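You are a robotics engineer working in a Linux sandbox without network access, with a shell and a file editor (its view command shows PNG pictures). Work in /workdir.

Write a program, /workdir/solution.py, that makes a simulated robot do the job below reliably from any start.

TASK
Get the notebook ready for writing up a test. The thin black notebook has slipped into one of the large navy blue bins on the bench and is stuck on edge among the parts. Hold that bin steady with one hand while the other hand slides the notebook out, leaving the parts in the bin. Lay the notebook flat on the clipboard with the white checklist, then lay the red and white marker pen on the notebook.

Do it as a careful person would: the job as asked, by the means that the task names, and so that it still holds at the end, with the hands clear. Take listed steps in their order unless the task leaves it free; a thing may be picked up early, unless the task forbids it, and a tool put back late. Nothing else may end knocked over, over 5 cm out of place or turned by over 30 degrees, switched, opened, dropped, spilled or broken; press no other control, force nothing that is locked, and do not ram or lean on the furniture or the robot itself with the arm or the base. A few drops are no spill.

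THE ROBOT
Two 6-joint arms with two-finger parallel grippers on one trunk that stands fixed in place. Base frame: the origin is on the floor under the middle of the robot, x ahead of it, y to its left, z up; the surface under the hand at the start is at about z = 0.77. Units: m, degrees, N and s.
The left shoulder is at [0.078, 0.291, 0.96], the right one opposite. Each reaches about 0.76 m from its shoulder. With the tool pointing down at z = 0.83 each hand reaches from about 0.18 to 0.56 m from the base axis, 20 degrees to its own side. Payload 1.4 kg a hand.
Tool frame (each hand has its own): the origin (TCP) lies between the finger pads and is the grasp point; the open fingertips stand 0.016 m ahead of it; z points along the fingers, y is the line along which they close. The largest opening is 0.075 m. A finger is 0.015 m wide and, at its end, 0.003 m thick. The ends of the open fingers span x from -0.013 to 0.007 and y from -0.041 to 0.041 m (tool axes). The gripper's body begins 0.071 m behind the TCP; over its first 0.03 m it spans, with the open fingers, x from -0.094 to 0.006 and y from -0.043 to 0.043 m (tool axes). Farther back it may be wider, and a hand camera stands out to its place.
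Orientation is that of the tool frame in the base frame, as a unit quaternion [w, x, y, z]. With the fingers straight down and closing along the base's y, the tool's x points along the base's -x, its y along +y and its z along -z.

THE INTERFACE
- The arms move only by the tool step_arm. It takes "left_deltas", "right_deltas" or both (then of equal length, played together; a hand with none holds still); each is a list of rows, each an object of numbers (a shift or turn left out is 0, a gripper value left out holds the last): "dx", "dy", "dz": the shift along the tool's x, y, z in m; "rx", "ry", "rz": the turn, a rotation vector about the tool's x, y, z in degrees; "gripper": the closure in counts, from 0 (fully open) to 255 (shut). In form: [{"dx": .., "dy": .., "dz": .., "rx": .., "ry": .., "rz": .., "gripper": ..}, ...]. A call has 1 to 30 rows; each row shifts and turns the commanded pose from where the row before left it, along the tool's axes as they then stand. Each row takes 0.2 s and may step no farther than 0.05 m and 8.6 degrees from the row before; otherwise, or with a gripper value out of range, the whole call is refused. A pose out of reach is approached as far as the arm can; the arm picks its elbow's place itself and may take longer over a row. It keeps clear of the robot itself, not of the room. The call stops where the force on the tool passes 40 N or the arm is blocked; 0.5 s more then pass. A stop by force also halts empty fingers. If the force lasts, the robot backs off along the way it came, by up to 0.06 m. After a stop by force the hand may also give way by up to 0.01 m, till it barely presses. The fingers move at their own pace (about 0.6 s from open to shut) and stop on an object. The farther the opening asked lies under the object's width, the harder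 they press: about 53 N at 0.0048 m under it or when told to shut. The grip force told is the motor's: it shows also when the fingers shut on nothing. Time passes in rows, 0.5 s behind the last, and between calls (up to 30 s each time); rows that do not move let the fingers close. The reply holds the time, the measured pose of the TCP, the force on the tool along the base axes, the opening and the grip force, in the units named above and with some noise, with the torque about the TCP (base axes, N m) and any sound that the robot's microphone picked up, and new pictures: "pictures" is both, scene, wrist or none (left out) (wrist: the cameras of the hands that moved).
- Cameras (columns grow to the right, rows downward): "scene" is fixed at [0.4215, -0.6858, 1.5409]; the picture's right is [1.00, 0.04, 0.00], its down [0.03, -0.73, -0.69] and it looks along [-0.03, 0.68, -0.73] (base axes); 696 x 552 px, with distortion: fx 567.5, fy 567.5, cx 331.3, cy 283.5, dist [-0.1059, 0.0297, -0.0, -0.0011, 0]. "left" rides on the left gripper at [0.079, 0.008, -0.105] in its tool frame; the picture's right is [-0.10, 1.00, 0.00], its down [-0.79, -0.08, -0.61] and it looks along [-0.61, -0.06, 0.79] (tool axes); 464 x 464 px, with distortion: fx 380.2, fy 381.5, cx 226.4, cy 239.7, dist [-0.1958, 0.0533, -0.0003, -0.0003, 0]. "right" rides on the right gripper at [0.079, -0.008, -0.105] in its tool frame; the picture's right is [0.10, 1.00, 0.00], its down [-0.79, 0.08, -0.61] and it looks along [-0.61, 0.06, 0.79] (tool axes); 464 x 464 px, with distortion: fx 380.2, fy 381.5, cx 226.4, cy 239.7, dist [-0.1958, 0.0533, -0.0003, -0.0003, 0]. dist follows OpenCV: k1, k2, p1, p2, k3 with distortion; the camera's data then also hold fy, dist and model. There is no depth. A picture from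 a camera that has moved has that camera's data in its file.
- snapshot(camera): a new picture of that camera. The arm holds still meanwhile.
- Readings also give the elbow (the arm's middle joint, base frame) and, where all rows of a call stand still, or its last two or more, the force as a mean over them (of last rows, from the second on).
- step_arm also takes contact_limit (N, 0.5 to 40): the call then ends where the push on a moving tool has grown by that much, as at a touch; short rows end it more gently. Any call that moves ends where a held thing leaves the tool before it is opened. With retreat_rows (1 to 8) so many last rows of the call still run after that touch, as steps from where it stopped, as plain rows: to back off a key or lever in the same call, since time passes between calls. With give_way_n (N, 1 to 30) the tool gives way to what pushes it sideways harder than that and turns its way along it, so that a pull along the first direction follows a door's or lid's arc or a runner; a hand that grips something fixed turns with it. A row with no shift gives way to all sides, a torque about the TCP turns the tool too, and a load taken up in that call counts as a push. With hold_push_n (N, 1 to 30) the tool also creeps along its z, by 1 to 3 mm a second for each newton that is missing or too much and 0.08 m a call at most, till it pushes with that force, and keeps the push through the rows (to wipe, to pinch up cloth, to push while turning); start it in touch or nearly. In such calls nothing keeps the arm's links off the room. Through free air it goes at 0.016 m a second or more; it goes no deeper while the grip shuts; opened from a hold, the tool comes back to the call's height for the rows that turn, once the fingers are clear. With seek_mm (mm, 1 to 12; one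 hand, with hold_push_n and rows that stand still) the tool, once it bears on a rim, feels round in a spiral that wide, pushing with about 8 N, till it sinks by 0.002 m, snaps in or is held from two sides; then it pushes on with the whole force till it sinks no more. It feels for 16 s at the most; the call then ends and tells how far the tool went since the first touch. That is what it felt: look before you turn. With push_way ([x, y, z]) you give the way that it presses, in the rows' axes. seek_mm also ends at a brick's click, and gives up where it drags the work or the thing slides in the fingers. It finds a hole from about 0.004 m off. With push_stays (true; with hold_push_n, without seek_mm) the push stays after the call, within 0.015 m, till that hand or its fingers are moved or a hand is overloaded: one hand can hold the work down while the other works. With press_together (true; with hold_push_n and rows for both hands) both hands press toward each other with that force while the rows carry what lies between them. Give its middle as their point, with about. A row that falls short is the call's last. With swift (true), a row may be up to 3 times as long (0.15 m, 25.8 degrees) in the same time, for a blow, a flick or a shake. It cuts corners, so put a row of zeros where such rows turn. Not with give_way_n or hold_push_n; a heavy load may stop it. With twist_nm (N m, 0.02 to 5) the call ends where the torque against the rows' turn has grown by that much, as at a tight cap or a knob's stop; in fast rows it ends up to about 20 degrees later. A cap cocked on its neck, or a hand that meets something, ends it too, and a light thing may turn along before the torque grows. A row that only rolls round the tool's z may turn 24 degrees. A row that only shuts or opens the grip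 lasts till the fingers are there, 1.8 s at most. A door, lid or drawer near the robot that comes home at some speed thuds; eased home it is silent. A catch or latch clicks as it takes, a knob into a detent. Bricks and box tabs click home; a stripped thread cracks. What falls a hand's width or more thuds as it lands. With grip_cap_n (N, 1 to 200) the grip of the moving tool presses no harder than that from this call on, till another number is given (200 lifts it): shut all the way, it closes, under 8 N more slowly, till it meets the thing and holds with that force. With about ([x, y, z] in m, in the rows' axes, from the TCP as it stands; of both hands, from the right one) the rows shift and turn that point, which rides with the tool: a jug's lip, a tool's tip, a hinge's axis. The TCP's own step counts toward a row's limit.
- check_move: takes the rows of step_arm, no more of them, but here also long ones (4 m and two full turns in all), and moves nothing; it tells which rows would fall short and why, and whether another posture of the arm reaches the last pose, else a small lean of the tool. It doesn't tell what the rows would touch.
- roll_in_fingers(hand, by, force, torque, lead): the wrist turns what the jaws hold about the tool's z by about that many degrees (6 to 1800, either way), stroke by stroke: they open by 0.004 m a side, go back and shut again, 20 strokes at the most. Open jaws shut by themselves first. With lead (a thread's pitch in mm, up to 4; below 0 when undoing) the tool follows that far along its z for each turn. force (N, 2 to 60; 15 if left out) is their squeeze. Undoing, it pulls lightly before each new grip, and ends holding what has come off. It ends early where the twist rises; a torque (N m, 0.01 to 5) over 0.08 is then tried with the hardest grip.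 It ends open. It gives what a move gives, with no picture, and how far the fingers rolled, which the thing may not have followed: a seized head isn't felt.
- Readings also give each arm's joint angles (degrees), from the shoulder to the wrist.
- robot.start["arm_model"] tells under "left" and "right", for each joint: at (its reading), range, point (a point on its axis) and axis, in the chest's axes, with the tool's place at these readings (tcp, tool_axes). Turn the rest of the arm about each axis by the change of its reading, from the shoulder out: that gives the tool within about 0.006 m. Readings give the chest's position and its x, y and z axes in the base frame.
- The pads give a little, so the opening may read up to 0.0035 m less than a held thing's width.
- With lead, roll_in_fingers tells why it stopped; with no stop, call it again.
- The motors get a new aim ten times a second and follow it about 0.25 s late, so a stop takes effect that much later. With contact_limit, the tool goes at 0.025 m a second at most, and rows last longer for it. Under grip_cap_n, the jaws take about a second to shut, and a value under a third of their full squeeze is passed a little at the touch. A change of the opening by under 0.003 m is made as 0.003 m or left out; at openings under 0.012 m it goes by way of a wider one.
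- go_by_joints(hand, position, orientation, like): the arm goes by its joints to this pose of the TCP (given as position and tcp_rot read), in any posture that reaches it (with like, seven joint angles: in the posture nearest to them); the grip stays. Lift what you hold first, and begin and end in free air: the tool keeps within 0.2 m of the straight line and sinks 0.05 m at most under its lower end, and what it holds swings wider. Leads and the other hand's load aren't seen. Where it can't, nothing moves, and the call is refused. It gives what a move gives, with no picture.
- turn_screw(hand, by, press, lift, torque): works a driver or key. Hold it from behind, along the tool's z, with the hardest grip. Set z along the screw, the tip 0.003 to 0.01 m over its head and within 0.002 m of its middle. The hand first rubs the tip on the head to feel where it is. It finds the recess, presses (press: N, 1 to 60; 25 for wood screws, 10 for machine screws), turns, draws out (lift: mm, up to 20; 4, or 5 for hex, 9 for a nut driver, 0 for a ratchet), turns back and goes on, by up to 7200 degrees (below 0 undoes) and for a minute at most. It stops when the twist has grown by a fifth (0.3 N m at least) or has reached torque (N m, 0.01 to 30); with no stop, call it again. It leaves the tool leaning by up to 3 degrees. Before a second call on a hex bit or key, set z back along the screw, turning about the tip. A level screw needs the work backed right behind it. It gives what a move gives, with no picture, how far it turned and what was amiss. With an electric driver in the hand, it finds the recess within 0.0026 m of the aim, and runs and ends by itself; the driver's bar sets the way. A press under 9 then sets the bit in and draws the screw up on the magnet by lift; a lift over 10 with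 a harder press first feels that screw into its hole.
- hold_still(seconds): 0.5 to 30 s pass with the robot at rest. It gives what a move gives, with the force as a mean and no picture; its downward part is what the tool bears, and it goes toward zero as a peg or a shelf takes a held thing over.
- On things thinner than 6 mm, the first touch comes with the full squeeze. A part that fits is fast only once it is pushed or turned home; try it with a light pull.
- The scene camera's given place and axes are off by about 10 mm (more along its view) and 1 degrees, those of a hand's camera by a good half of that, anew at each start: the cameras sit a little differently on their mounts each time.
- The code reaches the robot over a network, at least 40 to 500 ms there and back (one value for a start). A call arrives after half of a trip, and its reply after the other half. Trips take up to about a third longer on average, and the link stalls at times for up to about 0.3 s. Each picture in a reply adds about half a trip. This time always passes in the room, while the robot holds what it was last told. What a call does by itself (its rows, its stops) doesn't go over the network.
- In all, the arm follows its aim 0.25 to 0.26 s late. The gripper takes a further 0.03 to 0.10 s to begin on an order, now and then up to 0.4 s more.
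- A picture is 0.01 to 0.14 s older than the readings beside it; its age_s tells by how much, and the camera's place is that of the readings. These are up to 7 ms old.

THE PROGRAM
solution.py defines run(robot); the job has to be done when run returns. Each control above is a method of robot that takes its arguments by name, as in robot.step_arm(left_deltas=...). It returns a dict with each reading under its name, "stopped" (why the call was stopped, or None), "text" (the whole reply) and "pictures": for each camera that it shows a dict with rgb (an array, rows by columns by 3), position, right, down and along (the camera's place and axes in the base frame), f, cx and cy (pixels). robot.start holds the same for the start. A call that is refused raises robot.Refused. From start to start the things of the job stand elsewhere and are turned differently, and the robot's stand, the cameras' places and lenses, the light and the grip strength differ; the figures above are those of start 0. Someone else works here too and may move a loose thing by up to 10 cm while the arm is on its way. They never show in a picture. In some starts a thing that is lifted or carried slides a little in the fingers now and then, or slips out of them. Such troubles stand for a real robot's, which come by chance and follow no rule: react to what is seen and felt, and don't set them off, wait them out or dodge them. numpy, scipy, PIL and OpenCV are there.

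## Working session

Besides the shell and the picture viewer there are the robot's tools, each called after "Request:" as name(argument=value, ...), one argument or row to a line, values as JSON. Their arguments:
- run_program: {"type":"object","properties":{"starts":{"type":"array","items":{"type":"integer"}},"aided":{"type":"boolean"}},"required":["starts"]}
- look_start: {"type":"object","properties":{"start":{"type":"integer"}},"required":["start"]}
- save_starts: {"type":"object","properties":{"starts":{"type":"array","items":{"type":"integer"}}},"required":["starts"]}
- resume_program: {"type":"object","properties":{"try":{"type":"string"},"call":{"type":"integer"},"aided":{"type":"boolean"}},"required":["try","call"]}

Start 0 reads:
time_s: 0.0
left_position: [0.2964, 0.1536, 1.0256]
left_tcp_rot: [0.0, -0.001, 1.0, -0.004]
left_contact_force: [0.2, -0.2, -0.8]
left_ft_torque: [-0.01, -0.01, 0.0]
left_grip_width: 0.075
left_grip_force: 0.1
left_joint angles: [27.3, 10.3, 0.0, 82.9, 86.5, 89.6, 27.4]
left_elbow: [0.1202, 0.2689, 1.22]
right_position: [0.2478, -0.1144, 1.0255]
right_tcp_rot: [0.002, -0.001, 1.0, 0.002]
right_contact_force: [0.6, 0.2, 0.3]
right_ft_torque: [0.0, -0.03, 0.03]
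right_grip_width: 0.075
right_grip_force: 0.1
right_joint angles: [38.7, 6.0, 0.0, 87.9, 85.9, 89.9, 38.6]
right_elbow: [0.0971, -0.27, 1.223]
chest position: [0.0, 0.0, 0.9601]
chest axes: [[1.0, -0.0002, 0.0], [0.0002, 1.0, 0.0], [0.0, 0.0, 1.0]]
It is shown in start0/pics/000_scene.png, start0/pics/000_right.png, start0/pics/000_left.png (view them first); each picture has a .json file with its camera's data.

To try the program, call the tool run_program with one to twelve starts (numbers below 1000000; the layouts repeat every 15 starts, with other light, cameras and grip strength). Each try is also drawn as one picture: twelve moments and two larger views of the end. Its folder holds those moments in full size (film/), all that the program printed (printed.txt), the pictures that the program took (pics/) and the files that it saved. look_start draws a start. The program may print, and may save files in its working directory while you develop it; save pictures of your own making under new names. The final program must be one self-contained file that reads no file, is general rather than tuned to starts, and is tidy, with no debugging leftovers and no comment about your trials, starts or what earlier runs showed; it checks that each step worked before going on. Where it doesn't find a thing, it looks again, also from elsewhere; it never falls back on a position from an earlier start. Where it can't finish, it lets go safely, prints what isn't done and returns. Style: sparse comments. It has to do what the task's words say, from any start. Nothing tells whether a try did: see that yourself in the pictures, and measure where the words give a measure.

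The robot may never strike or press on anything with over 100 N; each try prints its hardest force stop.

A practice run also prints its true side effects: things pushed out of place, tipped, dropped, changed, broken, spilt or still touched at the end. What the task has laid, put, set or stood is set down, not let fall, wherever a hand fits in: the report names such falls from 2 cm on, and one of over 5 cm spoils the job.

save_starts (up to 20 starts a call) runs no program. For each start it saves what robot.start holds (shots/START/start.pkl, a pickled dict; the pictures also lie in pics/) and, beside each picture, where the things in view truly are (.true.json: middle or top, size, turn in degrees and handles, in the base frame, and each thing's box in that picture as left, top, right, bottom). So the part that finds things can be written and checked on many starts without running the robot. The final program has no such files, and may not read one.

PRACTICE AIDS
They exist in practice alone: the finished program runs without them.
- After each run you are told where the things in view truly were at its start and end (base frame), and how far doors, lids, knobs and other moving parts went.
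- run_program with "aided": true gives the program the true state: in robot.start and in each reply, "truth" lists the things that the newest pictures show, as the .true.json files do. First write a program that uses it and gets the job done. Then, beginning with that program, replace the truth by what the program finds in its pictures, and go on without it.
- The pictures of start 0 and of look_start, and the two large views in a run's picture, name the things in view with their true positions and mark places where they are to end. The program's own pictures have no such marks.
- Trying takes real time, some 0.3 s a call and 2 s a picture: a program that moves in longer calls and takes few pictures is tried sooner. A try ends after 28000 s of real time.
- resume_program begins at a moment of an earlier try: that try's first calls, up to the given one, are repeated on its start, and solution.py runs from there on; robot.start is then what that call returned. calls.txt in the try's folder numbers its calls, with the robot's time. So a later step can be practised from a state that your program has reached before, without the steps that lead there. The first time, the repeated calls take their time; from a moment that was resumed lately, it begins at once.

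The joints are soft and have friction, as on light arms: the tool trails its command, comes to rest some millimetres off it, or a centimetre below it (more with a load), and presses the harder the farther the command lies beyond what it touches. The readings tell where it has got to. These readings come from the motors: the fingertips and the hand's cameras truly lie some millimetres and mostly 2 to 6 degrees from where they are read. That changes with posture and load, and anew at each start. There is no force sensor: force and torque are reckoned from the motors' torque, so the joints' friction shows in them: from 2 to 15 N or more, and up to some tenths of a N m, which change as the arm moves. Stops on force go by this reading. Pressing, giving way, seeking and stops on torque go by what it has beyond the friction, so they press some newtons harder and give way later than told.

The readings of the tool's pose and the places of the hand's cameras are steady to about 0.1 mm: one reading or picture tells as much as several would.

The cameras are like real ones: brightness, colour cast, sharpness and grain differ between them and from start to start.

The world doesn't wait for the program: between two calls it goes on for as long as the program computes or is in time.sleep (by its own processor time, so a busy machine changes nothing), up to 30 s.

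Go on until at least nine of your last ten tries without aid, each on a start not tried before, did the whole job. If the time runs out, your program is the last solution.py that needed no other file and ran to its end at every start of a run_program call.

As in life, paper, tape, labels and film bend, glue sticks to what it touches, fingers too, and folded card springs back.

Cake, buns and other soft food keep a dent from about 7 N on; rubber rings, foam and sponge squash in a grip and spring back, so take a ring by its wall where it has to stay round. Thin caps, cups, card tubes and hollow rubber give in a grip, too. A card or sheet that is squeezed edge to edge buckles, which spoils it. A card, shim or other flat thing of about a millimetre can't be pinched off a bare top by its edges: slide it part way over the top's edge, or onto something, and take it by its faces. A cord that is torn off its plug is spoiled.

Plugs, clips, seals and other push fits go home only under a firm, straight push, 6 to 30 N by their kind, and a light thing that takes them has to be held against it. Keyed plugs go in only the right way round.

```bash
cd /workdir; ls -laR . | head -50; cat start0/pics/*.json; nproc; free -g; python3 -c "import cv2, numpy, scipy; print(cv2.__version__, numpy.__version__, scipy.__version__)"; pip list 2>/dev/null
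```

```text
.:
total 16
drwxr-xr-x  4 agent agent 4096 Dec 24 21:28 .
drwxr-xr-x 22 root  root  4096 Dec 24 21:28 ..
drwxr-xr-x  2 agent agent 4096 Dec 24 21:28 pics
drwxr-xr-x  3 agent agent 4096 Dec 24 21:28 start0

./pics:
total 8
drwxr-xr-x 2 agent agent 4096 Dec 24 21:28 .
drwxr-xr-x 4 agent agent 4096 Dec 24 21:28 ..

./start0:
total 12
drwxr-xr-x 3 agent agent 4096 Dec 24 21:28 .
drwxr-xr-x 4 agent agent 4096 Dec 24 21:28 ..
drwxr-xr-x 2 agent agent 4096 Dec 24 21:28 pics

./start0/pics:
total 1172
drwxr-xr-x 2 agent agent   4096 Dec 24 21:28 .
drwxr-xr-x 3 agent agent   4096 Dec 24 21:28 ..
-rw-r--r-- 1 agent agent    279 Jan  1  1970 000_left.json
-rw-r--r-- 1 agent agent 275532 Jan  1  1970 000_left.png
-rw-r--r-- 1 agent agent    277 Jan  1  1970 000_right.json
-rw-r--r-- 1 agent agent 323171 Jan  1  1970 000_right.png
-rw-r--r-- 1 agent agent    273 Jan  1  1970 000_scene.json
-rw-r--r-- 1 agent agent 575806 Jan  1  1970 000_scene.png
{"position": [0.2187, 0.1634, 1.1299], "right": [0.097, 0.9952, -0.0077], "down": [0.7877, -0.0721, 0.6119], "along": [0.6084, -0.0655, -0.7909], "f": 380.2, "cx": 226.4, "cy": 239.7, "fy": 381.5, "dist": [-0.1958, 0.0533, -0.0003, -0.0003, 0], "model": "radial", "age_s": 0.023}{"position": [0.1682, -0.1231, 1.1298], "right": [-0.0978, 0.9952, 0.0052], "down": [0.7867, 0.0742, 0.6129], "along": [0.6096, 0.064, -0.7901], "f": 380.2, "cx": 226.4, "cy": 239.7, "fy": 381.5, "dist": [-0.1958, 0.0533, -0.0003, -0.0003, 0], "model": "radial", "age_s": 0.04}{"position": [0.4215, -0.6858, 1.5409], "right": [0.9993, 0.0371, 0.0], "down": [0.027, -0.728, -0.6851], "along": [-0.0254, 0.6846, -0.7285], "f": 567.5, "cx": 331.3, "cy": 283.5, "fy": 567.5, "dist": [-0.1059, 0.0297, -0.0, -0.0011, 0], "model": "radial", "age_s": 0.083}2
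               total        used        free      shared  buff/cache   available
Mem:               3           0           3           0           0           3
Swap:              0           0           0
4.12.0 2.3.5 1.16.1
```

View /workdir/start0/pics/000_scene.png

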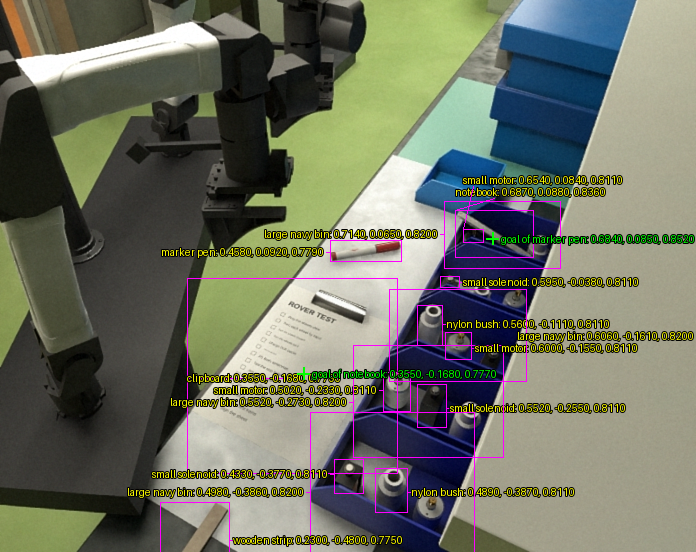

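View /workdir/start0/pics/000_right.png

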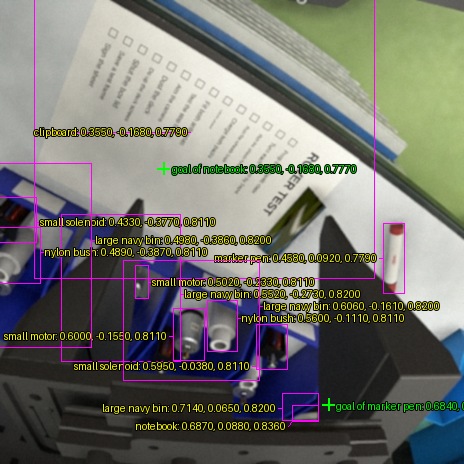

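View /workdir/start0/pics/000_left.png

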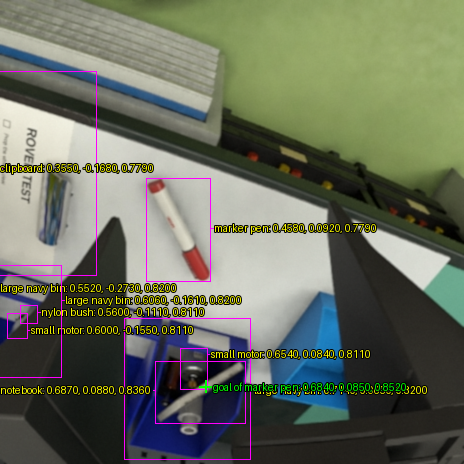

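Request:
save_starts(
  starts=[0,1,2,3,4,5,6,7,8,9,10,11,12,13,14],
)

```text
shots/0: start.pkl, pics/000_scene.true.json, pics/000_right.true.json, pics/000_left.true.json
shots/1: start.pkl, pics/000_scene.true.json, pics/000_right.true.json, pics/000_left.true.json
shots/2: start.pkl, pics/000_scene.true.json, pics/000_right.true.json, pics/000_left.true.json
shots/3: start.pkl, pics/000_scene.true.json, pics/000_right.true.json, pics/000_left.true.json
shots/4: start.pkl, pics/000_scene.true.json, pics/000_right.true.json, pics/000_left.true.json
shots/5: start.pkl, pics/000_scene.true.json, pics/000_right.true.json, pics/000_left.true.json
shots/6: start.pkl, pics/000_scene.true.json, pics/000_right.true.json, pics/000_left.true.json
shots/7: start.pkl, pics/000_scene.true.json, pics/000_right.true.json, pics/000_left.true.json
shots/8: start.pkl, pics/000_scene.true.json, pics/000_right.true.json, pics/000_left.true.json
shots/9: start.pkl, pics/000_scene.true.json, pics/000_right.true.json, pics/000_left.true.json
shots/10: start.pkl, pics/000_scene.true.json, pics/000_right.true.json, pics/000_left.true.json
shots/11: start.pkl, pics/000_scene.true.json, pics/000_right.true.json, pics/000_left.true.json
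shots/12: start.pkl, pics/000_scene.true.json, pics/000_right.true.json, pics/000_left.true.json
shots/13: start.pkl, pics/000_scene.true.json, pics/000_right.true.json, pics/000_left.true.json
shots/14: start.pkl, pics/000_scene.true.json, pics/000_right.true.json, pics/000_left.true.json
```

```bash
cd /workdir; ls -la shots/0 shots/0/pics; cat shots/0/pics/000_scene.true.json; echo; python3 -c "
import pickle,pprint
d=pickle.load(open('shots/0/start.pkl','rb'))
for k,v in d.items():
    if k=='pictures':
        for c,p in v.items(): print(c,{a:(b if a!='rgb' else b.shape) for a,b in p.items()})
    else: print(k,':',v)
"
```

```text
shots/0:
total 2404
drwxr-xr-x  3 agent agent    4096 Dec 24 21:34 .
drwxr-xr-x 17 agent agent    4096 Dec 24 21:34 ..
drwxr-xr-x  2 agent agent    4096 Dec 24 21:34 pics
-rw-r--r--  1 agent agent 2449362 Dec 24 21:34 start.pkl

shots/0/pics:
total 1160
drwxr-xr-x 2 agent agent   4096 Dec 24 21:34 .
drwxr-xr-x 3 agent agent   4096 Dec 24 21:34 ..
-rw-r--r-- 1 agent agent    279 Jan  1  1970 000_left.json
-rw-r--r-- 1 agent agent 268181 Jan  1  1970 000_left.png
-rw-r--r-- 1 agent agent   2581 Jan  1  1970 000_left.true.json
-rw-r--r-- 1 agent agent    277 Jan  1  1970 000_right.json
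-rw-r--r-- 1 agent agent 308233 Jan  1  1970 000_right.png
-rw-r--r-- 1 agent agent   2700 Jan  1  1970 000_right.true.json
-rw-r--r-- 1 agent agent    273 Jan  1  1970 000_scene.json
-rw-r--r-- 1 agent agent 572325 Jan  1  1970 000_scene.png
-rw-r--r-- 1 agent agent   2792 Jan  1  1970 000_scene.true.json
{"time_s": 0.0, "things": [{"name": "large navy bin", "centre": [0.714, 0.065, 0.82], "size": [0.115, 0.2, 0.1], "yaw": -116.0, "tilt": 0, "foot_top_z": [0.77, 0.87], "box": [444, 201, 560, 268]}, {"name": "notebook", "centre": [0.687, 0.088, 0.836], "size": [0.105, 0.148, 0.013], "yaw": -98.0, "tilt": 45, "foot_top_z": [0.774, 0.897], "box": [455, 210, 533, 257]}, {"name": "clipboard", "centre": [0.355, -0.168, 0.779], "size": [0.228, 0.32, 0.018], "yaw": -26.0, "tilt": 0, "foot_top_z": [0.77, 0.788], "box": [187, 278, 397, 473]}, {"name": "marker pen", "centre": [0.458, 0.092, 0.779], "size": [0.135, 0.02, 0.018], "yaw": 16.0, "tilt": 0, "foot_top_z": [0.77, 0.788], "box": [330, 240, 401, 261]}, {"name": "small motor", "centre": [0.502, -0.233, 0.811], "size": [0.036, 0.036, 0.075], "yaw": -116.0, "tilt": 0, "foot_top_z": [0.774, 0.849], "box": [383, 372, 410, 411]}, {"name": "nylon bush", "centre": [0.56, -0.111, 0.811], "size": [0.036, 0.036, 0.075], "yaw": -116.0, "tilt": 0, "foot_top_z": [0.774, 0.849], "box": [417, 305, 442, 345]}, {"name": "small solenoid", "centre": [0.433, -0.377, 0.811], "size": [0.034, 0.026, 0.075], "yaw": -116.0, "tilt": 0, "foot_top_z": [0.774, 0.849], "box": [334, 459, 363, 493]}, {"name": "small solenoid", "centre": [0.552, -0.255, 0.811], "size": [0.034, 0.026, 0.075], "yaw": -116.0, "tilt": 0, "foot_top_z": [0.774, 0.849], "box": [417, 384, 446, 427]}, {"name": "large navy bin", "centre": [0.552, -0.273, 0.82], "size": [0.115, 0.2, 0.1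], "yaw": -116.0, "tilt": 0, "foot_top_z": [0.77, 0.87], "box": [353, 345, 503, 457]}, {"name": "small motor", "centre": [0.6, -0.155, 0.811], "size": [0.036, 0.036, 0.075], "yaw": -116.0, "tilt": 0, "foot_top_z": [0.774, 0.849], "box": [445, 332, 471, 359]}, {"name": "small solenoid", "centre": [0.595, -0.038, 0.811], "size": [0.034, 0.026, 0.075], "yaw": -116.0, "tilt": 0, "foot_top_z": [0.774, 0.849], "box": [440, 276, 459, 287]}, {"name": "nylon bush", "centre": [0.489, -0.387, 0.811], "size": [0.036, 0.036, 0.075], "yaw": -116.0, "tilt": 0, "foot_top_z": [0.774, 0.849], "box": [375, 468, 407, 512]}, {"name": "large navy bin", "centre": [0.606, -0.161, 0.82], "size": [0.115, 0.2, 0.1], "yaw": -116.0, "tilt": 0, "foot_top_z": [0.77, 0.87], "box": [389, 289, 526, 381]}, {"name": "small motor", "centre": [0.654, 0.084, 0.811], "size": [0.036, 0.036, 0.075], "yaw": -116.0, "tilt": 0, "foot_top_z": [0.774, 0.849], "box": [463, 229, 483, 242]}, {"name": "large navy bin", "centre": [0.498, -0.386, 0.82], "size": [0.115, 0.2, 0.1], "yaw": -116.0, "tilt": 0, "foot_top_z": [0.77, 0.87], "box": [310, 412, 474, 574]}, {"name": "wooden strip", "centre": [0.23, -0.48, 0.775], "size": [0.16, 0.02, 0.01], "yaw": -116.0, "tilt": 0, "foot_top_z": [0.77, 0.78], "box": [160, 502, 229, 584]}]}
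stopped : None
text : time_s: 0.0
left_position: [0.2964, 0.1536, 1.0256]
left_tcp_rot: [0.0, -0.001, 1.0, -0.004]
left_contact_force: [0.2, -0.2, -0.8]
left_ft_torque: [-0.01, -0.01, 0.0]
left_grip_width: 0.075
left_grip_force: 0.1
left_joint angles: [27.3, 10.3, 0.0, 82.9, 86.5, 89.6, 27.4]
left_elbow: [0.1202, 0.2689, 1.22]
right_position: [0.2478, -0.1144, 1.0255]
right_tcp_rot: [0.002, -0.001, 1.0, 0.002]
right_contact_force: [0.6, 0.2, 0.3]
right_ft_torque: [0.0, -0.03, 0.03]
right_grip_width: 0.075
right_grip_force: 0.1
right_joint angles: [38.7, 6.0, 0.0, 87.9, 85.9, 89.9, 38.6]
right_elbow: [0.0971, -0.27, 1.223]
chest position: [0.0, 0.0, 0.9601]
chest axes: [[1.0, -0.0002, 0.0], [0.0002, 1.0, 0.0], [0.0, 0.0, 1.0]]
time_s : 0.0
left_position : [0.2964, 0.1536, 1.0256]
left_tcp_rot : [0.0, -0.001, 1.0, -0.004]
left_contact_force : [0.2, -0.2, -0.8]
left_ft_torque : [-0.01, -0.01, 0.0]
left_grip_width : 0.075
left_grip_force : 0.1
left_joint angles : [27.3, 10.3, 0.0, 82.9, 86.5, 89.6, 27.4]
left_elbow : [0.1202, 0.2689, 1.22]
right_position : [0.2478, -0.1144, 1.0255]
right_tcp_rot : [0.002, -0.001, 1.0, 0.002]
right_contact_force : [0.6, 0.2, 0.3]
right_ft_torque : [0.0, -0.03, 0.03]
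right_grip_width : 0.075
right_grip_force : 0.1
right_joint angles : [38.7, 6.0, 0.0, 87.9, 85.9, 89.9, 38.6]
right_elbow : [0.0971, -0.27, 1.223]
chest position : [0.0, 0.0, 0.9601]
chest axes : [[1.0, -0.0002, 0.0], [0.0002, 1.0, 0.0], [0.0, 0.0, 1.0]]
scene {'position': array([ 0.4215, -0.6858,  1.5409]), 'right': array([0.9993, 0.0371, 0.    ]), 'down': array([ 0.027 , -0.728 , -0.6851]), 'along': array([-0.0254,  0.6846, -0.7285]), 'f': 567.5, 'cx': 331.3, 'cy': 283.5, 'fy': 567.5, 'dist': array([-0.1059,  0.0297, -0.    , -0.0011,  0.    ]), 'model': 'radial', 'age_s': 0.083, 'rgb': (552, 696, 3)}
right {'position': array([ 0.1682, -0.1231,  1.1298]), 'right': array([-0.0978,  0.9952,  0.0052]), 'down': array([0.7867, 0.0742, 0.6129]), 'along': array([ 0.6096,  0.064 , -0.7901]), 'f': 380.2, 'cx': 226.4, 'cy': 239.7, 'fy': 381.5, 'dist': array([-0.1958,  0.0533, -0.0003, -0.0003,  0.    ]), 'model': 'radial', 'age_s': 0.04, 'rgb': (464, 464, 3)}
left {'position': array([0.2187, 0.1634, 1.1299]), 'right': array([ 0.097 ,  0.9952, -0.0077]), 'down': array([ 0.7877, -0.0721,  0.6119]), 'along': array([ 0.6084, -0.0655, -0.7909]), 'f': 380.2, 'cx': 226.4, 'cy': 239.7, 'fy': 381.5, 'dist': array([-0.1958,  0.0533, -0.0003, -0.0003,  0.    ]), 'model': 'radial', 'age_s': 0.023, 'rgb': (464, 464, 3)}
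arm_model : {'left': {'at': [27.33, 10.29, 0.0, 82.93, 86.52, 89.57, 27.4], 'range': [[-148.0, 173.0], [-88.0, 118.0], [0.0, 0.0], [2.0, 175.0], [-88.0, 88.0], [2.0, 178.0], [-118.0, 118.0]], 'point': [[0.06, 0.3, -0.0409], [0.0778, 0.2908, 0.0], [0.0778, 0.2908, 0.0], [0.1197, 0.2691, 0.2598], [0.34, 0.1553, 0.3059], [0.3754, 0.137, 0.2321], [0.3403, 0.1549, 0.1966]], 'axis': [[0.0, 0.0, -1.0], [0.4591, 0.8884, 0.0], [0.0, 0.0, 0.0], [0.4591, 0.8884, 0.0], [0.4591, 0.8884, 0.0], [0.8884, -0.4591, 0.0047], [-0.0007, 0.0088, 1.0]], 'slides': [False, False, False, False, False, False, False], 'tcp': [0.2964, 0.1536, 0.0656], 'tool_axes': [[-1.0, -0.0013, -0.0007], [-0.0013, 1.0, -0.0088], [0.0007, -0.0088, -1.0]]}, 'right': {'at': [38.68, 6.01, 0.0, 87.88, 85.85, 89.92, 38.6], 'range': [[-148.0, 173.0], [-88.0, 118.0], [0.0, 0.0], [2.0, 175.0], [-88.0, 88.0], [2.0, 178.0], [-118.0, 118.0]], 'point': [[0.06, -0.3, -0.0409], [0.0756, -0.2875, 0.0], [0.0756, -0.2875, 0.0], [0.0972, -0.2702, 0.2625], [0.2912, -0.1149, 0.3058], [0.3223, -0.09, 0.232], [0.2916, -0.1146, 0.1965]], 'axis': [[0.0, 0.0, 1.0], [-0.6249, 0.7807, 0.0], [0.0, 0.0, 0.0], [-0.6249, 0.7807, 0.0], [-0.6249, 0.7807, 0.0], [-0.7807, -0.6249, -0.0046], [0.0027, 0.0039, -1.0]], 'slides': [False, False, False, False, False, False, False], 'tcp': [0.2479, -0.1141, 0.0654], 'tool_axes': [[-1.0, -0.0013, -0.0027], [-0.0013, 1.0, 0.0039], [0.0027, 0.0039, -1.0]]}}
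```

```bash
cd /workdir; mkdir -p v; python3 -c "
import pickle,numpy as np,cv2
for g in range(4):
    ims=[]
    for s in range(g*4,g*4+4):
        if s<15:
            d=pickle.load(open(f'shots/{s}/start.pkl','rb'))
            im=d['pictures']['scene']['rgb'][:,:,::-1].copy()
            cv2.putText(im,str(s),(10,30),0,1,(0,255,255),2)
        else: im=np.zeros_like(im)
        ims.append(im)
    cv2.imwrite(f'v/scenes{g}.png',np.vstack([np.hstack(ims[:2]),np.hstack(ims[2:])]))
"
```

```text
(no output)
```

View /workdir/v/scenes0.png

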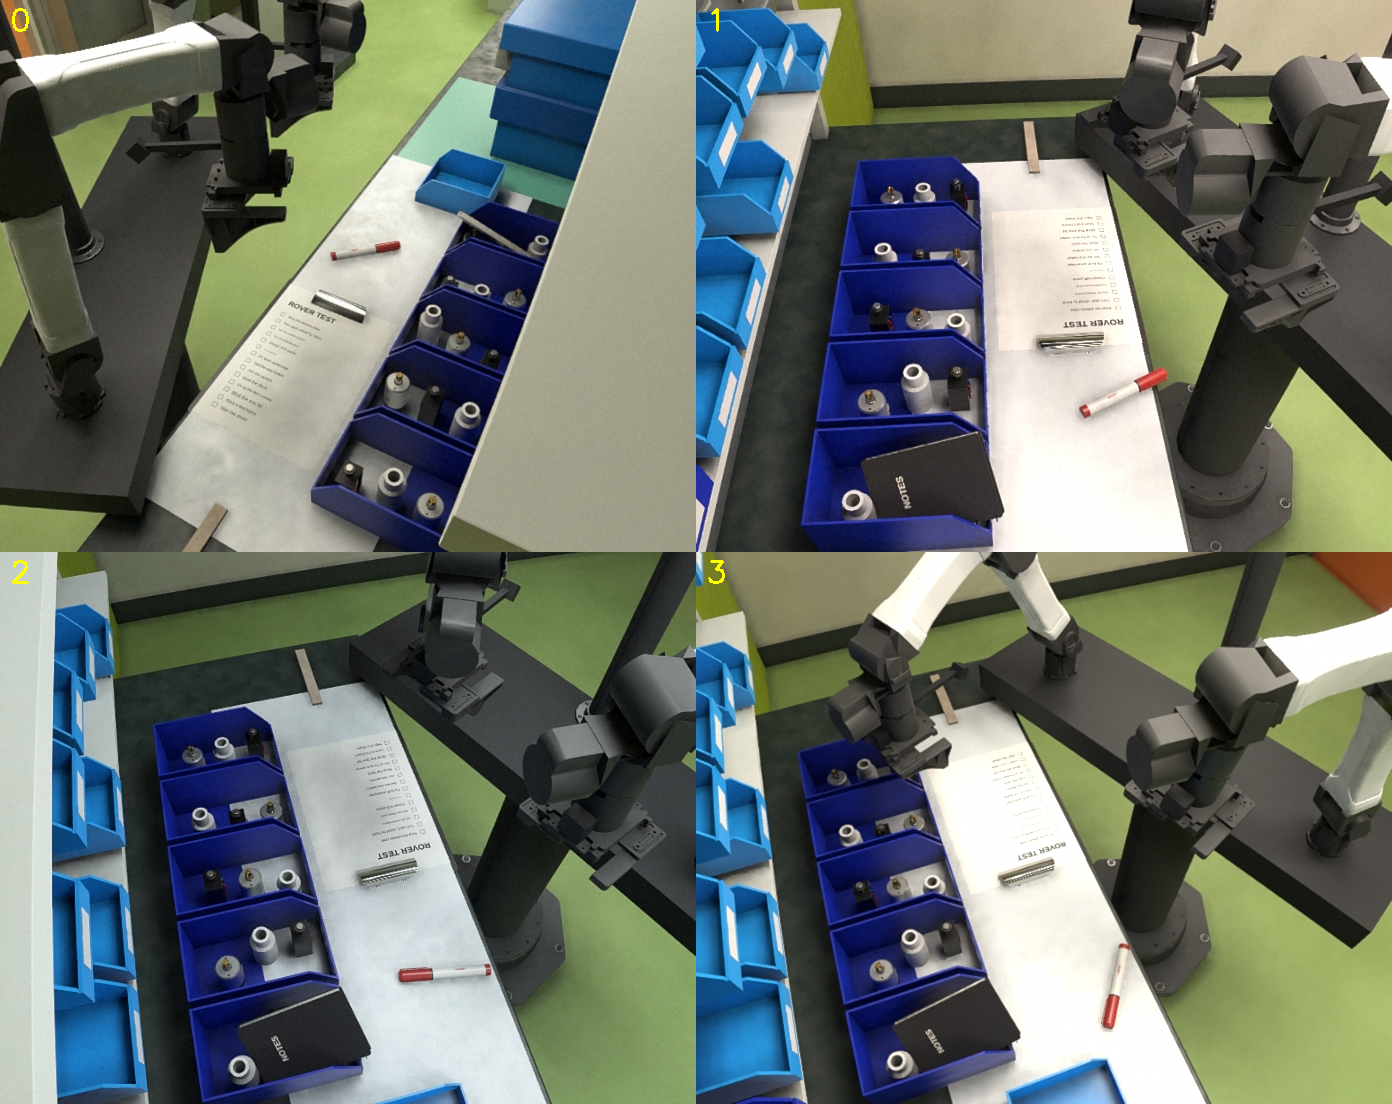

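View /workdir/v/scenes1.png

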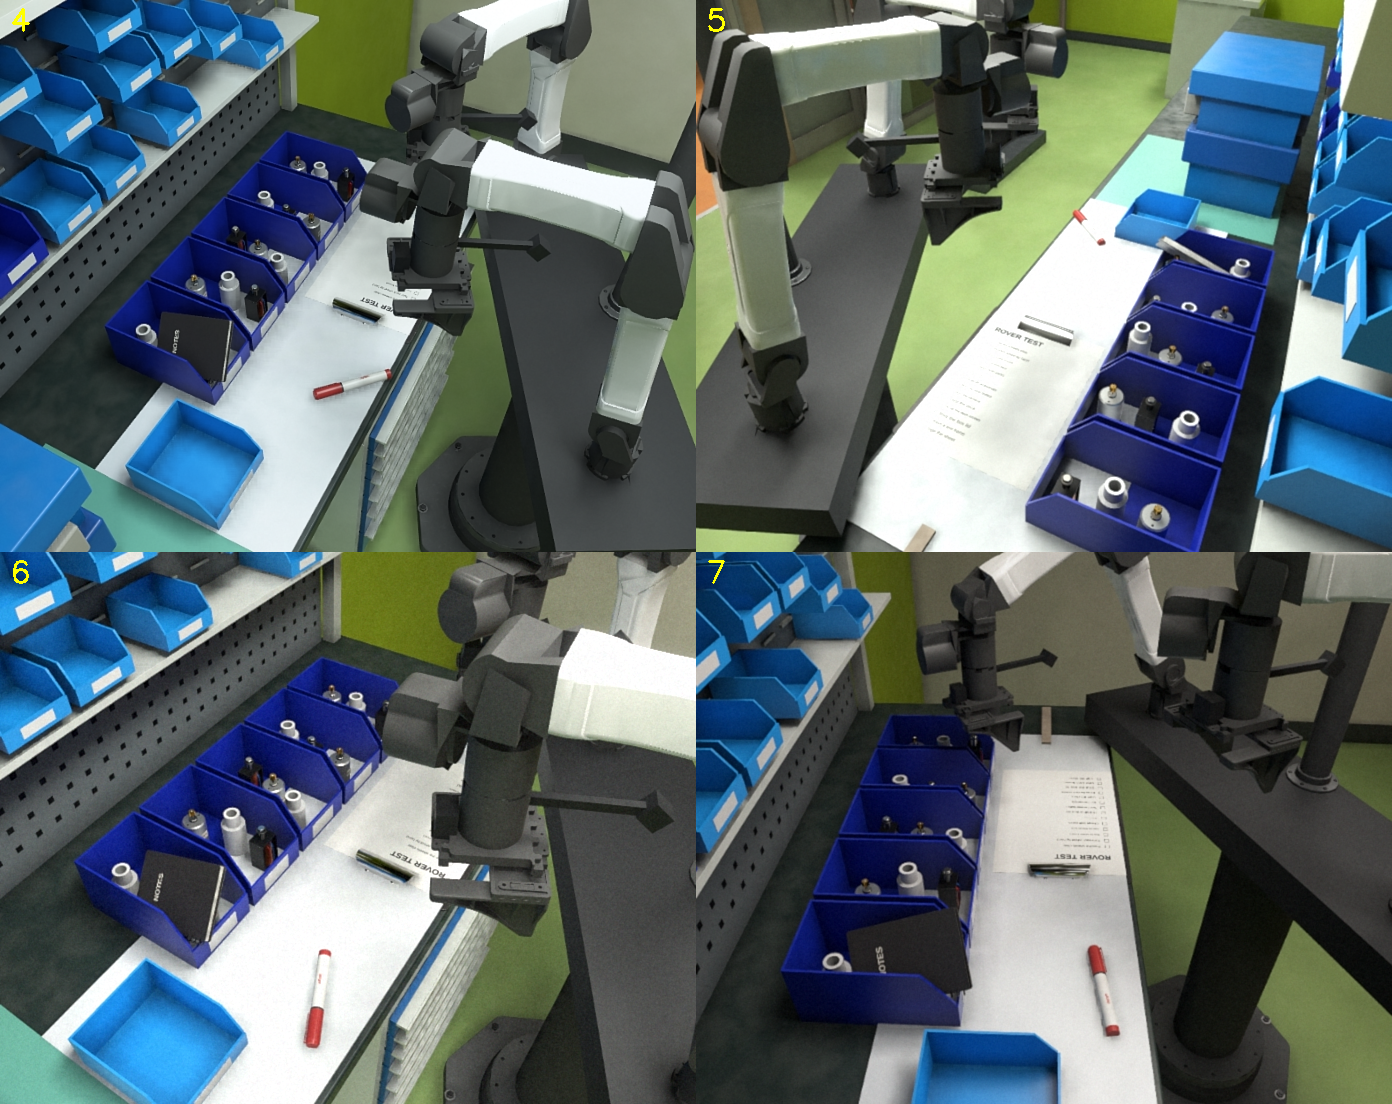

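View /workdir/v/scenes2.png

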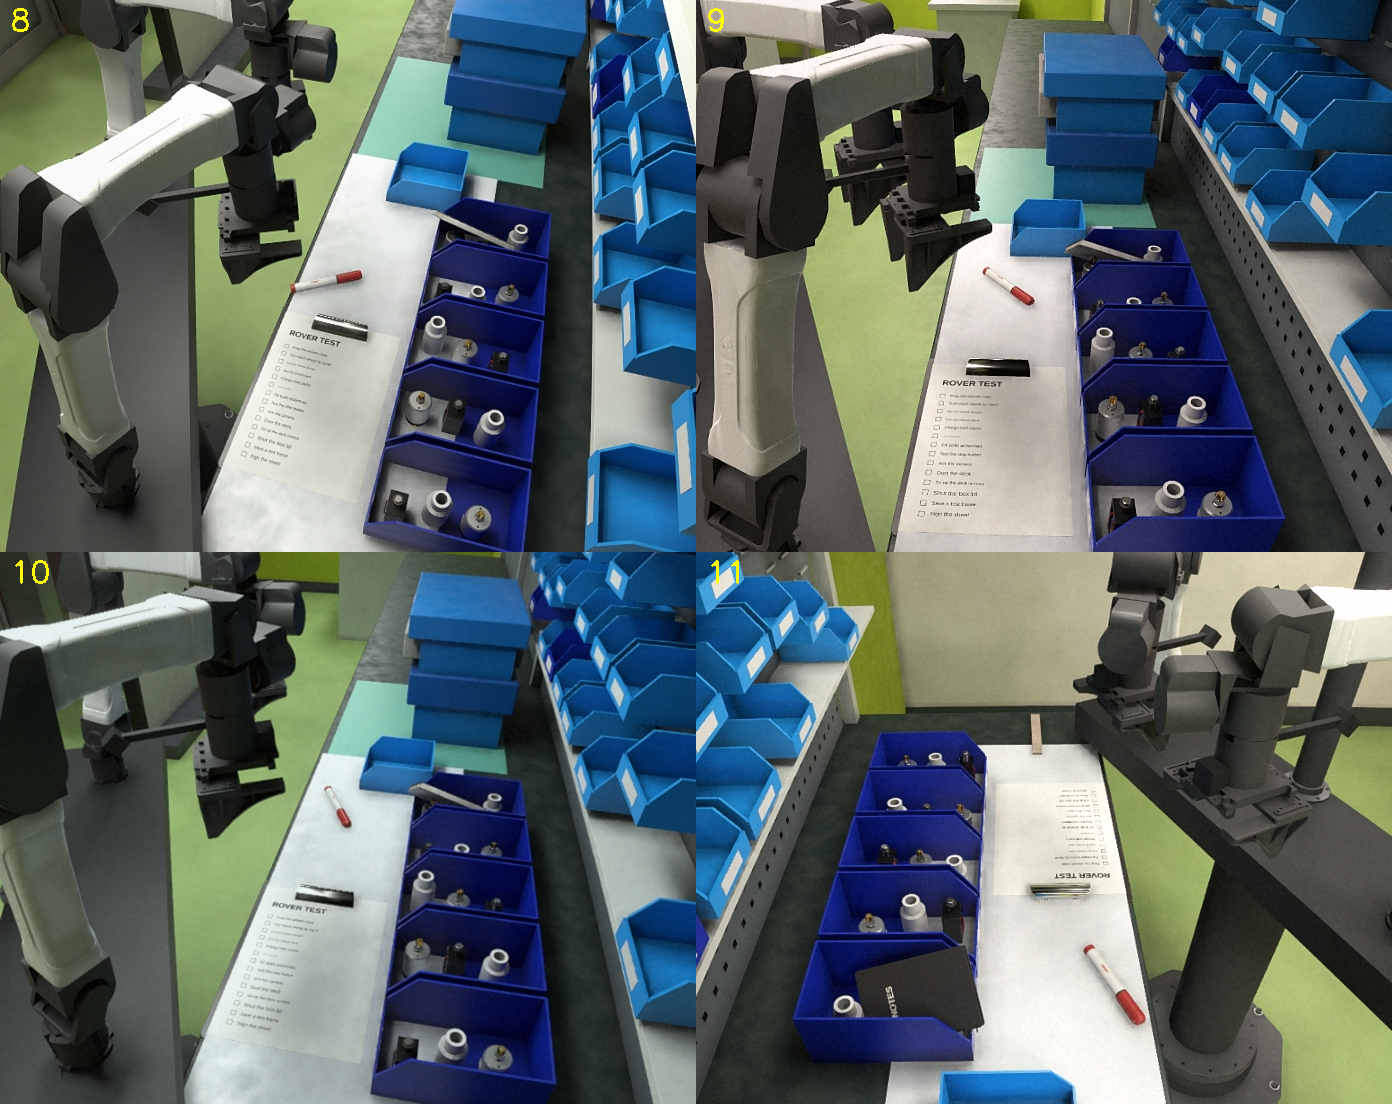

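View /workdir/v/scenes3.png

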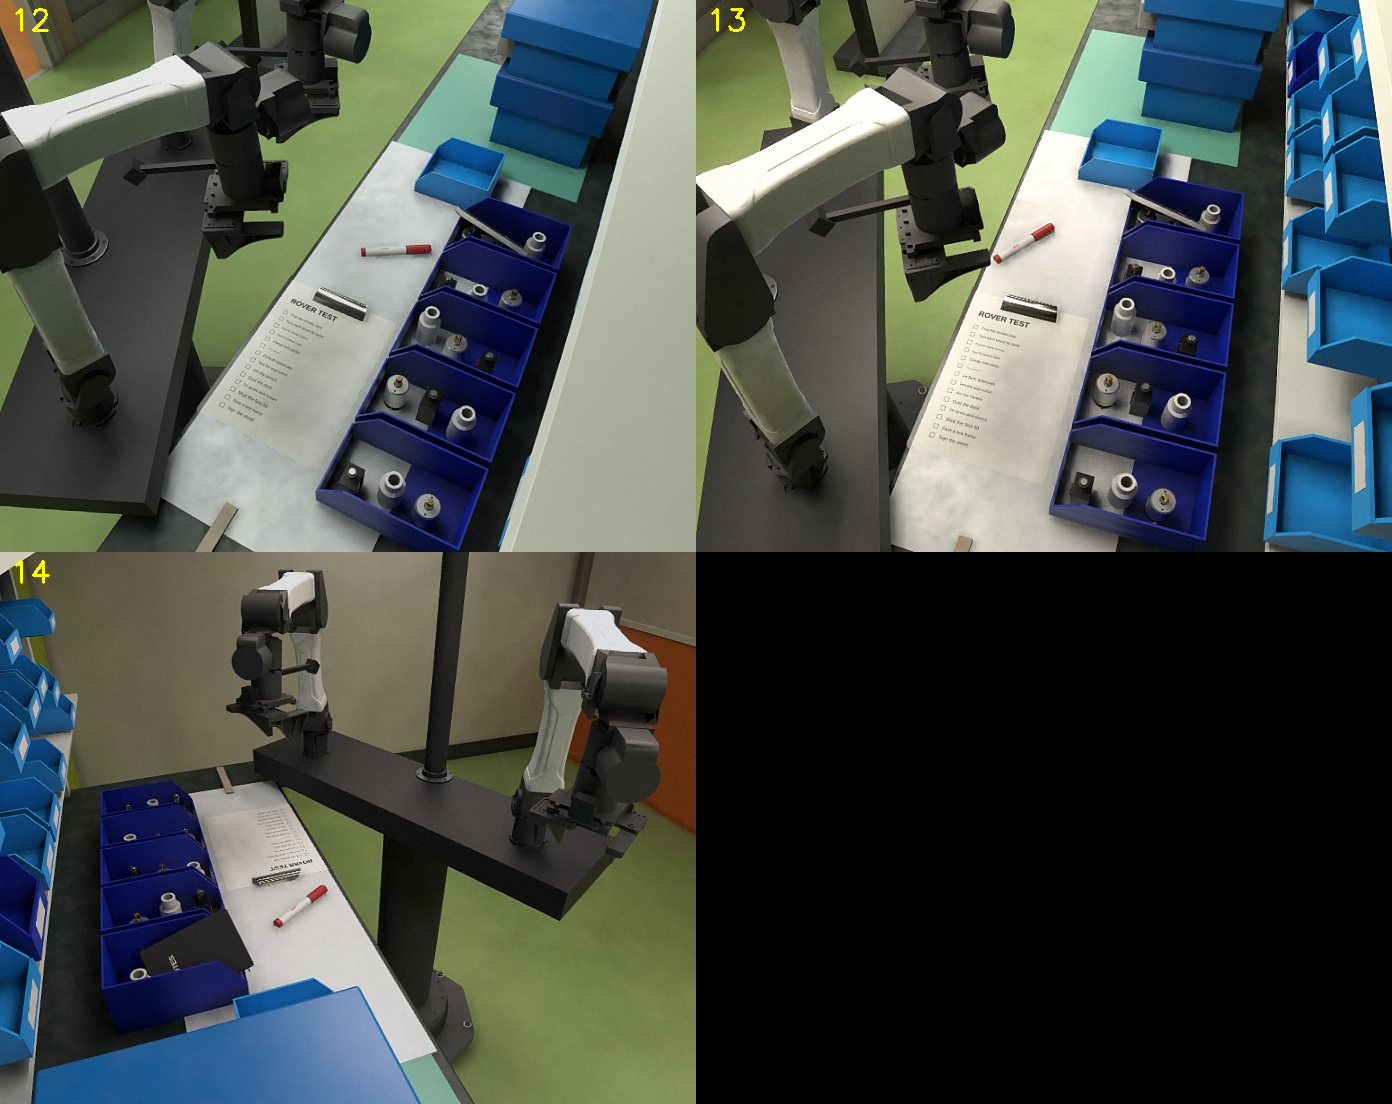

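```bash
cd /workdir; python3 -c "
import json,pickle
for s in range(15):
    T={}
    for c in ['scene','left','right']:
        for t in json.load(open(f'shots/{s}/pics/000_{c}.true.json'))['things']:
            T[(t['name'],tuple(t['centre']))]=t
    d=pickle.load(open(f'shots/{s}/start.pkl','rb'))
    print('==',s,d['pictures']['scene']['position'],d['left_position'],d['right_position'])
    for k in sorted(T):
        t=T[k]
        if t['name'] in('notebook','clipboard','marker pen'): print('  ',t['name'],t['centre'],t['size'],t['yaw'],t['tilt'],t['foot_top_z'])
    print('   bins',[(T[k]['centre'][:2],T[k]['yaw']) for k in sorted(T) if 'bin' in k[0]])
    print('   other',set(k[0] for k in T)-{'notebook','clipboard','marker pen','large navy bin','small motor','nylon bush','small solenoid'})
"
```

```text
== 0 [ 0.4215 -0.6858  1.5409] [0.2964, 0.1536, 1.0256] [0.2478, -0.1144, 1.0255]
   clipboard [0.355, -0.168, 0.779] [0.228, 0.32, 0.018] -26.0 0 [0.77, 0.788]
   marker pen [0.458, 0.092, 0.779] [0.135, 0.02, 0.018] 16.0 0 [0.77, 0.788]
   notebook [0.687, 0.088, 0.836] [0.105, 0.148, 0.013] -98.0 45 [0.774, 0.897]
   bins [([0.498, -0.386], -116.0), ([0.552, -0.273], -116.0), ([0.606, -0.161], -116.0), ([0.714, 0.065], -116.0)]
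   other {'wooden strip'}
== 1 [0.7607 0.4152 1.5347] [0.2975, 0.1506, 1.0255] [0.261, -0.083, 1.0255]
   clipboard [0.355, -0.168, 0.779] [0.228, 0.32, 0.018] -26.0 0 [0.77, 0.788]
   marker pen [0.395, 0.065, 0.779] [0.135, 0.02, 0.018] 178.0 0 [0.77, 0.788]
   notebook [0.687, 0.088, 0.836] [0.105, 0.148, 0.013] -98.0 45 [0.774, 0.897]
   bins [([0.552, -0.273], -116.0), ([0.606, -0.161], -116.0), ([0.714, 0.065], -116.0)]
   other set()
== 2 [0.7783 0.2651 1.6366] [0.2912, 0.164, 1.0255] [0.2507, -0.1089, 1.0249]
   clipboard [0.355, -0.168, 0.779] [0.228, 0.32, 0.018] -26.0 0 [0.77, 0.788]
   marker pen [0.463, 0.13, 0.779] [0.135, 0.02, 0.018] -36.0 0 [0.77, 0.788]
   notebook [0.687, 0.088, 0.836] [0.105, 0.148, 0.013] -98.0 45 [0.774, 0.897]
   bins [([0.498, -0.386], -116.0), ([0.552, -0.273], -116.0), ([0.606, -0.161], -116.0), ([0.714, 0.065], -116.0)]
   other {'wooden strip'}
== 3 [0.7791 0.3126 1.6354] [0.297, 0.1493, 1.0256] [0.3988, -0.2997, 0.8847]
   clipboard [0.355, -0.168, 0.779] [0.228, 0.32, 0.018] -26.0 0 [0.77, 0.788]
   marker pen [0.464, 0.191, 0.779] [0.135, 0.02, 0.018] 29.0 0 [0.77, 0.788]
   notebook [0.687, 0.088, 0.836] [0.105, 0.148, 0.013] -98.0 45 [0.774, 0.897]
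   bins [([0.499, -0.386], -116.0), ([0.553, -0.273], -116.0), ([0.606, -0.16], -116.0), ([0.714, 0.065], -116.0)]
   other {'wooden strip'}
== 4 [0.4631 0.7863 1.7315] [0.2931, 0.1582, 1.0255] [0.2494, -0.112, 1.0254]
   clipboard [0.355, -0.168, 0.779] [0.228, 0.32, 0.018] -26.0 0 [0.77, 0.788]
   marker pen [0.424, 0.115, 0.779] [0.135, 0.02, 0.018] 20.0 0 [0.77, 0.788]
   notebook [0.687, 0.088, 0.836] [0.105, 0.148, 0.013] -98.0 45 [0.774, 0.897]
   bins [([0.498, -0.386], -116.0), ([0.552, -0.273], -116.0), ([0.606, -0.161], -116.0), ([0.714, 0.065], -116.0)]
   other set()
== 5 [ 0.405  -0.7256  1.4199] [0.2976, 0.1543, 1.0252] [0.2579, -0.0913, 1.025]
   clipboard [0.355, -0.168, 0.779] [0.228, 0.32, 0.018] -26.0 0 [0.77, 0.788]
   marker pen [0.508, 0.286, 0.779] [0.135, 0.02, 0.018] 112.0 0 [0.77, 0.788]
   notebook [0.687, 0.088, 0.836] [0.105, 0.148, 0.013] -98.0 45 [0.774, 0.897]
   bins [([0.552, -0.273], -116.0), ([0.606, -0.161], -116.0), ([0.714, 0.065], -116.0)]
   other set()
== 6 [0.4174 0.5807 1.4988] [0.2786, 0.1835, 1.0256] [0.2599, -0.0856, 1.0247]
   clipboard [0.355, -0.168, 0.779] [0.228, 0.32, 0.018] -26.0 0 [0.77, 0.788]
   marker pen [0.485, 0.184, 0.779] [0.135, 0.02, 0.018] 90.0 0 [0.77, 0.788]
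   notebook [0.687, 0.088, 0.836] [0.105, 0.148, 0.013] -98.0 45 [0.774, 0.897]
   bins [([0.552, -0.273], -116.0), ([0.606, -0.161], -116.0), ([0.714, 0.065], -116.0)]
   other set()
== 7 [0.752  0.5782 1.4204] [0.2462, 0.1152, 1.0255] [0.3977, -0.2994, 0.8845]
   clipboard [0.355, -0.168, 0.779] [0.228, 0.32, 0.018] -26.0 0 [0.77, 0.788]
   marker pen [0.463, 0.183, 0.779] [0.135, 0.02, 0.018] -108.0 0 [0.77, 0.788]
   notebook [0.687, 0.088, 0.836] [0.105, 0.148, 0.013] -98.0 45 [0.774, 0.897]
   bins [([0.499, -0.386], -116.0), ([0.553, -0.273], -116.0), ([0.606, -0.16], -116.0), ([0.714, 0.065], -116.0)]
   other {'wooden strip'}
== 8 [ 0.323  -0.5987  1.6039] [0.2978, 0.1507, 1.0257] [0.2623, -0.0707, 1.0252]
   clipboard [0.355, -0.168, 0.779] [0.228, 0.32, 0.018] -26.0 0 [0.77, 0.788]
   marker pen [0.403, 0.056, 0.779] [0.135, 0.02, 0.018] 5.0 0 [0.77, 0.788]
   notebook [0.687, 0.088, 0.836] [0.105, 0.148, 0.013] -98.0 45 [0.774, 0.897]
   bins [([0.552, -0.273], -116.0), ([0.606, -0.161], -116.0), ([0.714, 0.065], -116.0)]
   other set()
== 9 [ 0.1588 -0.6879  1.417 ] [0.2514, 0.1089, 1.0251] [0.2734, -0.0598, 1.0239]
   clipboard [0.355, -0.168, 0.779] [0.228, 0.32, 0.018] -26.0 0 [0.77, 0.788]
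   marker pen [0.512, 0.152, 0.779] [0.135, 0.02, 0.018] -74.0 0 [0.77, 0.788]
   notebook [0.687, 0.088, 0.836] [0.105, 0.148, 0.013] -98.0 45 [0.774, 0.897]
   bins [([0.552, -0.273], -116.0), ([0.606, -0.161], -116.0), ([0.714, 0.065], -116.0)]
   other set()
== 10 [ 0.2462 -0.697   1.4393] [0.296, 0.151, 1.0255] [0.25, -0.1098, 1.0246]
   clipboard [0.355, -0.168, 0.779] [0.228, 0.32, 0.018] -26.0 0 [0.77, 0.788]
   marker pen [0.497, 0.198, 0.779] [0.135, 0.02, 0.018] -87.0 0 [0.77, 0.788]
   notebook [0.687, 0.088, 0.836] [0.105, 0.148, 0.013] -98.0 45 [0.774, 0.897]
   bins [([0.552, -0.273], -116.0), ([0.606, -0.161], -116.0), ([0.714, 0.065], -116.0)]
   other set()
== 11 [0.7455 0.5206 1.461 ] [0.2897, 0.1678, 1.0253] [0.2646, -0.0635, 1.0244]
   clipboard [0.355, -0.168, 0.779] [0.228, 0.32, 0.018] -26.0 0 [0.77, 0.788]
   marker pen [0.436, 0.143, 0.779] [0.135, 0.02, 0.018] 89.0 0 [0.77, 0.788]
   notebook [0.687, 0.088, 0.836] [0.105, 0.148, 0.013] -98.0 45 [0.774, 0.897]
   bins [([0.552, -0.273], -116.0), ([0.606, -0.161], -116.0), ([0.714, 0.065], -116.0)]
   other set()
== 12 [ 0.4147 -0.6348  1.5885] [0.3011, 0.1444, 1.0254] [0.2498, -0.1127, 1.0246]
   clipboard [0.355, -0.168, 0.779] [0.228, 0.32, 0.018] -26.0 0 [0.77, 0.788]
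   marker pen [0.516, 0.08, 0.779] [0.135, 0.02, 0.018] 6.0 0 [0.77, 0.788]
   notebook [0.687, 0.088, 0.836] [0.105, 0.148, 0.013] -98.0 45 [0.774, 0.897]
   bins [([0.498, -0.386], -116.0), ([0.552, -0.273], -116.0), ([0.606, -0.161], -116.0), ([0.714, 0.065], -116.0)]
   other set()
== 13 [ 0.3375 -0.5773  1.6207] [0.2894, 0.1651, 1.0255] [0.2474, -0.1145, 1.026]
   clipboard [0.355, -0.168, 0.779] [0.228, 0.32, 0.018] -26.0 0 [0.77, 0.788]
   marker pen [0.426, 0.098, 0.779] [0.135, 0.02, 0.018] 28.0 0 [0.77, 0.788]
   notebook [0.687, 0.088, 0.836] [0.105, 0.148, 0.013] -98.0 45 [0.774, 0.897]
   bins [([0.499, -0.386], -116.0), ([0.553, -0.273], -116.0), ([0.606, -0.16], -116.0), ([0.714, 0.065], -116.0)]
   other {'wooden strip'}
== 14 [0.961  0.6404 1.4437] [0.2532, 0.47, 1.0219] [0.3006, -0.1459, 1.0251]
   clipboard [0.355, -0.168, 0.779] [0.228, 0.32, 0.018] -26.0 0 [0.77, 0.788]
   marker pen [0.442, 0.056, 0.779] [0.135, 0.02, 0.018] -174.0 0 [0.77, 0.788]
   notebook [0.687, 0.088, 0.836] [0.105, 0.148, 0.013] -98.0 45 [0.774, 0.897]
   bins [([0.498, -0.386], -116.0), ([0.552, -0.273], -116.0), ([0.606, -0.161], -116.0), ([0.714, 0.065], -116.0)]
   other set()
```

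```bash
cd /workdir; cat > v/crop.py <<'E'
import pickle,numpy as np,cv2,json
ims=[]
for s in [1,3,6,7,13,14]:
    d=pickle.load(open(f'shots/{s}/start.pkl','rb'))
    t=[t for t in json.load(open(f'shots/{s}/pics/000_scene.true.json'))['things'] if t['name']=='notebook'][0]
    b=t['box']; cx=(b[0]+b[2])//2; cy=(b[1]+b[3])//2
    im=d['pictures']['scene']['rgb'][:,:,::-1]
    c=cv2.getRectSubPix(im.copy(),(220,190),(cx-10,cy))
    c=(255*(c/255.)**0.6).astype(np.uint8)
    ims.append(cv2.resize(c,None,fx=2.2,fy=2.2,interpolation=cv2.INTER_CUBIC))
cv2.imwrite('v/a.png',np.vstack([np.hstack(ims[:3]),np.hstack(ims[3:])]))
ims=[]
for s,c in [(0,'left'),(0,'right'),(3,'right'),(14,'left'),(9,'left'),(6,'left')]:
    d=pickle.load(open(f'shots/{s}/start.pkl','rb'))
    ims.append(d['pictures'][c]['rgb'][:,:,::-1])
cv2.imwrite('v/b.png',np.vstack([np.hstack(ims[:3]),np.hstack(ims[3:])]))
E
python3 v/crop.py
```

```text
(no output)
```

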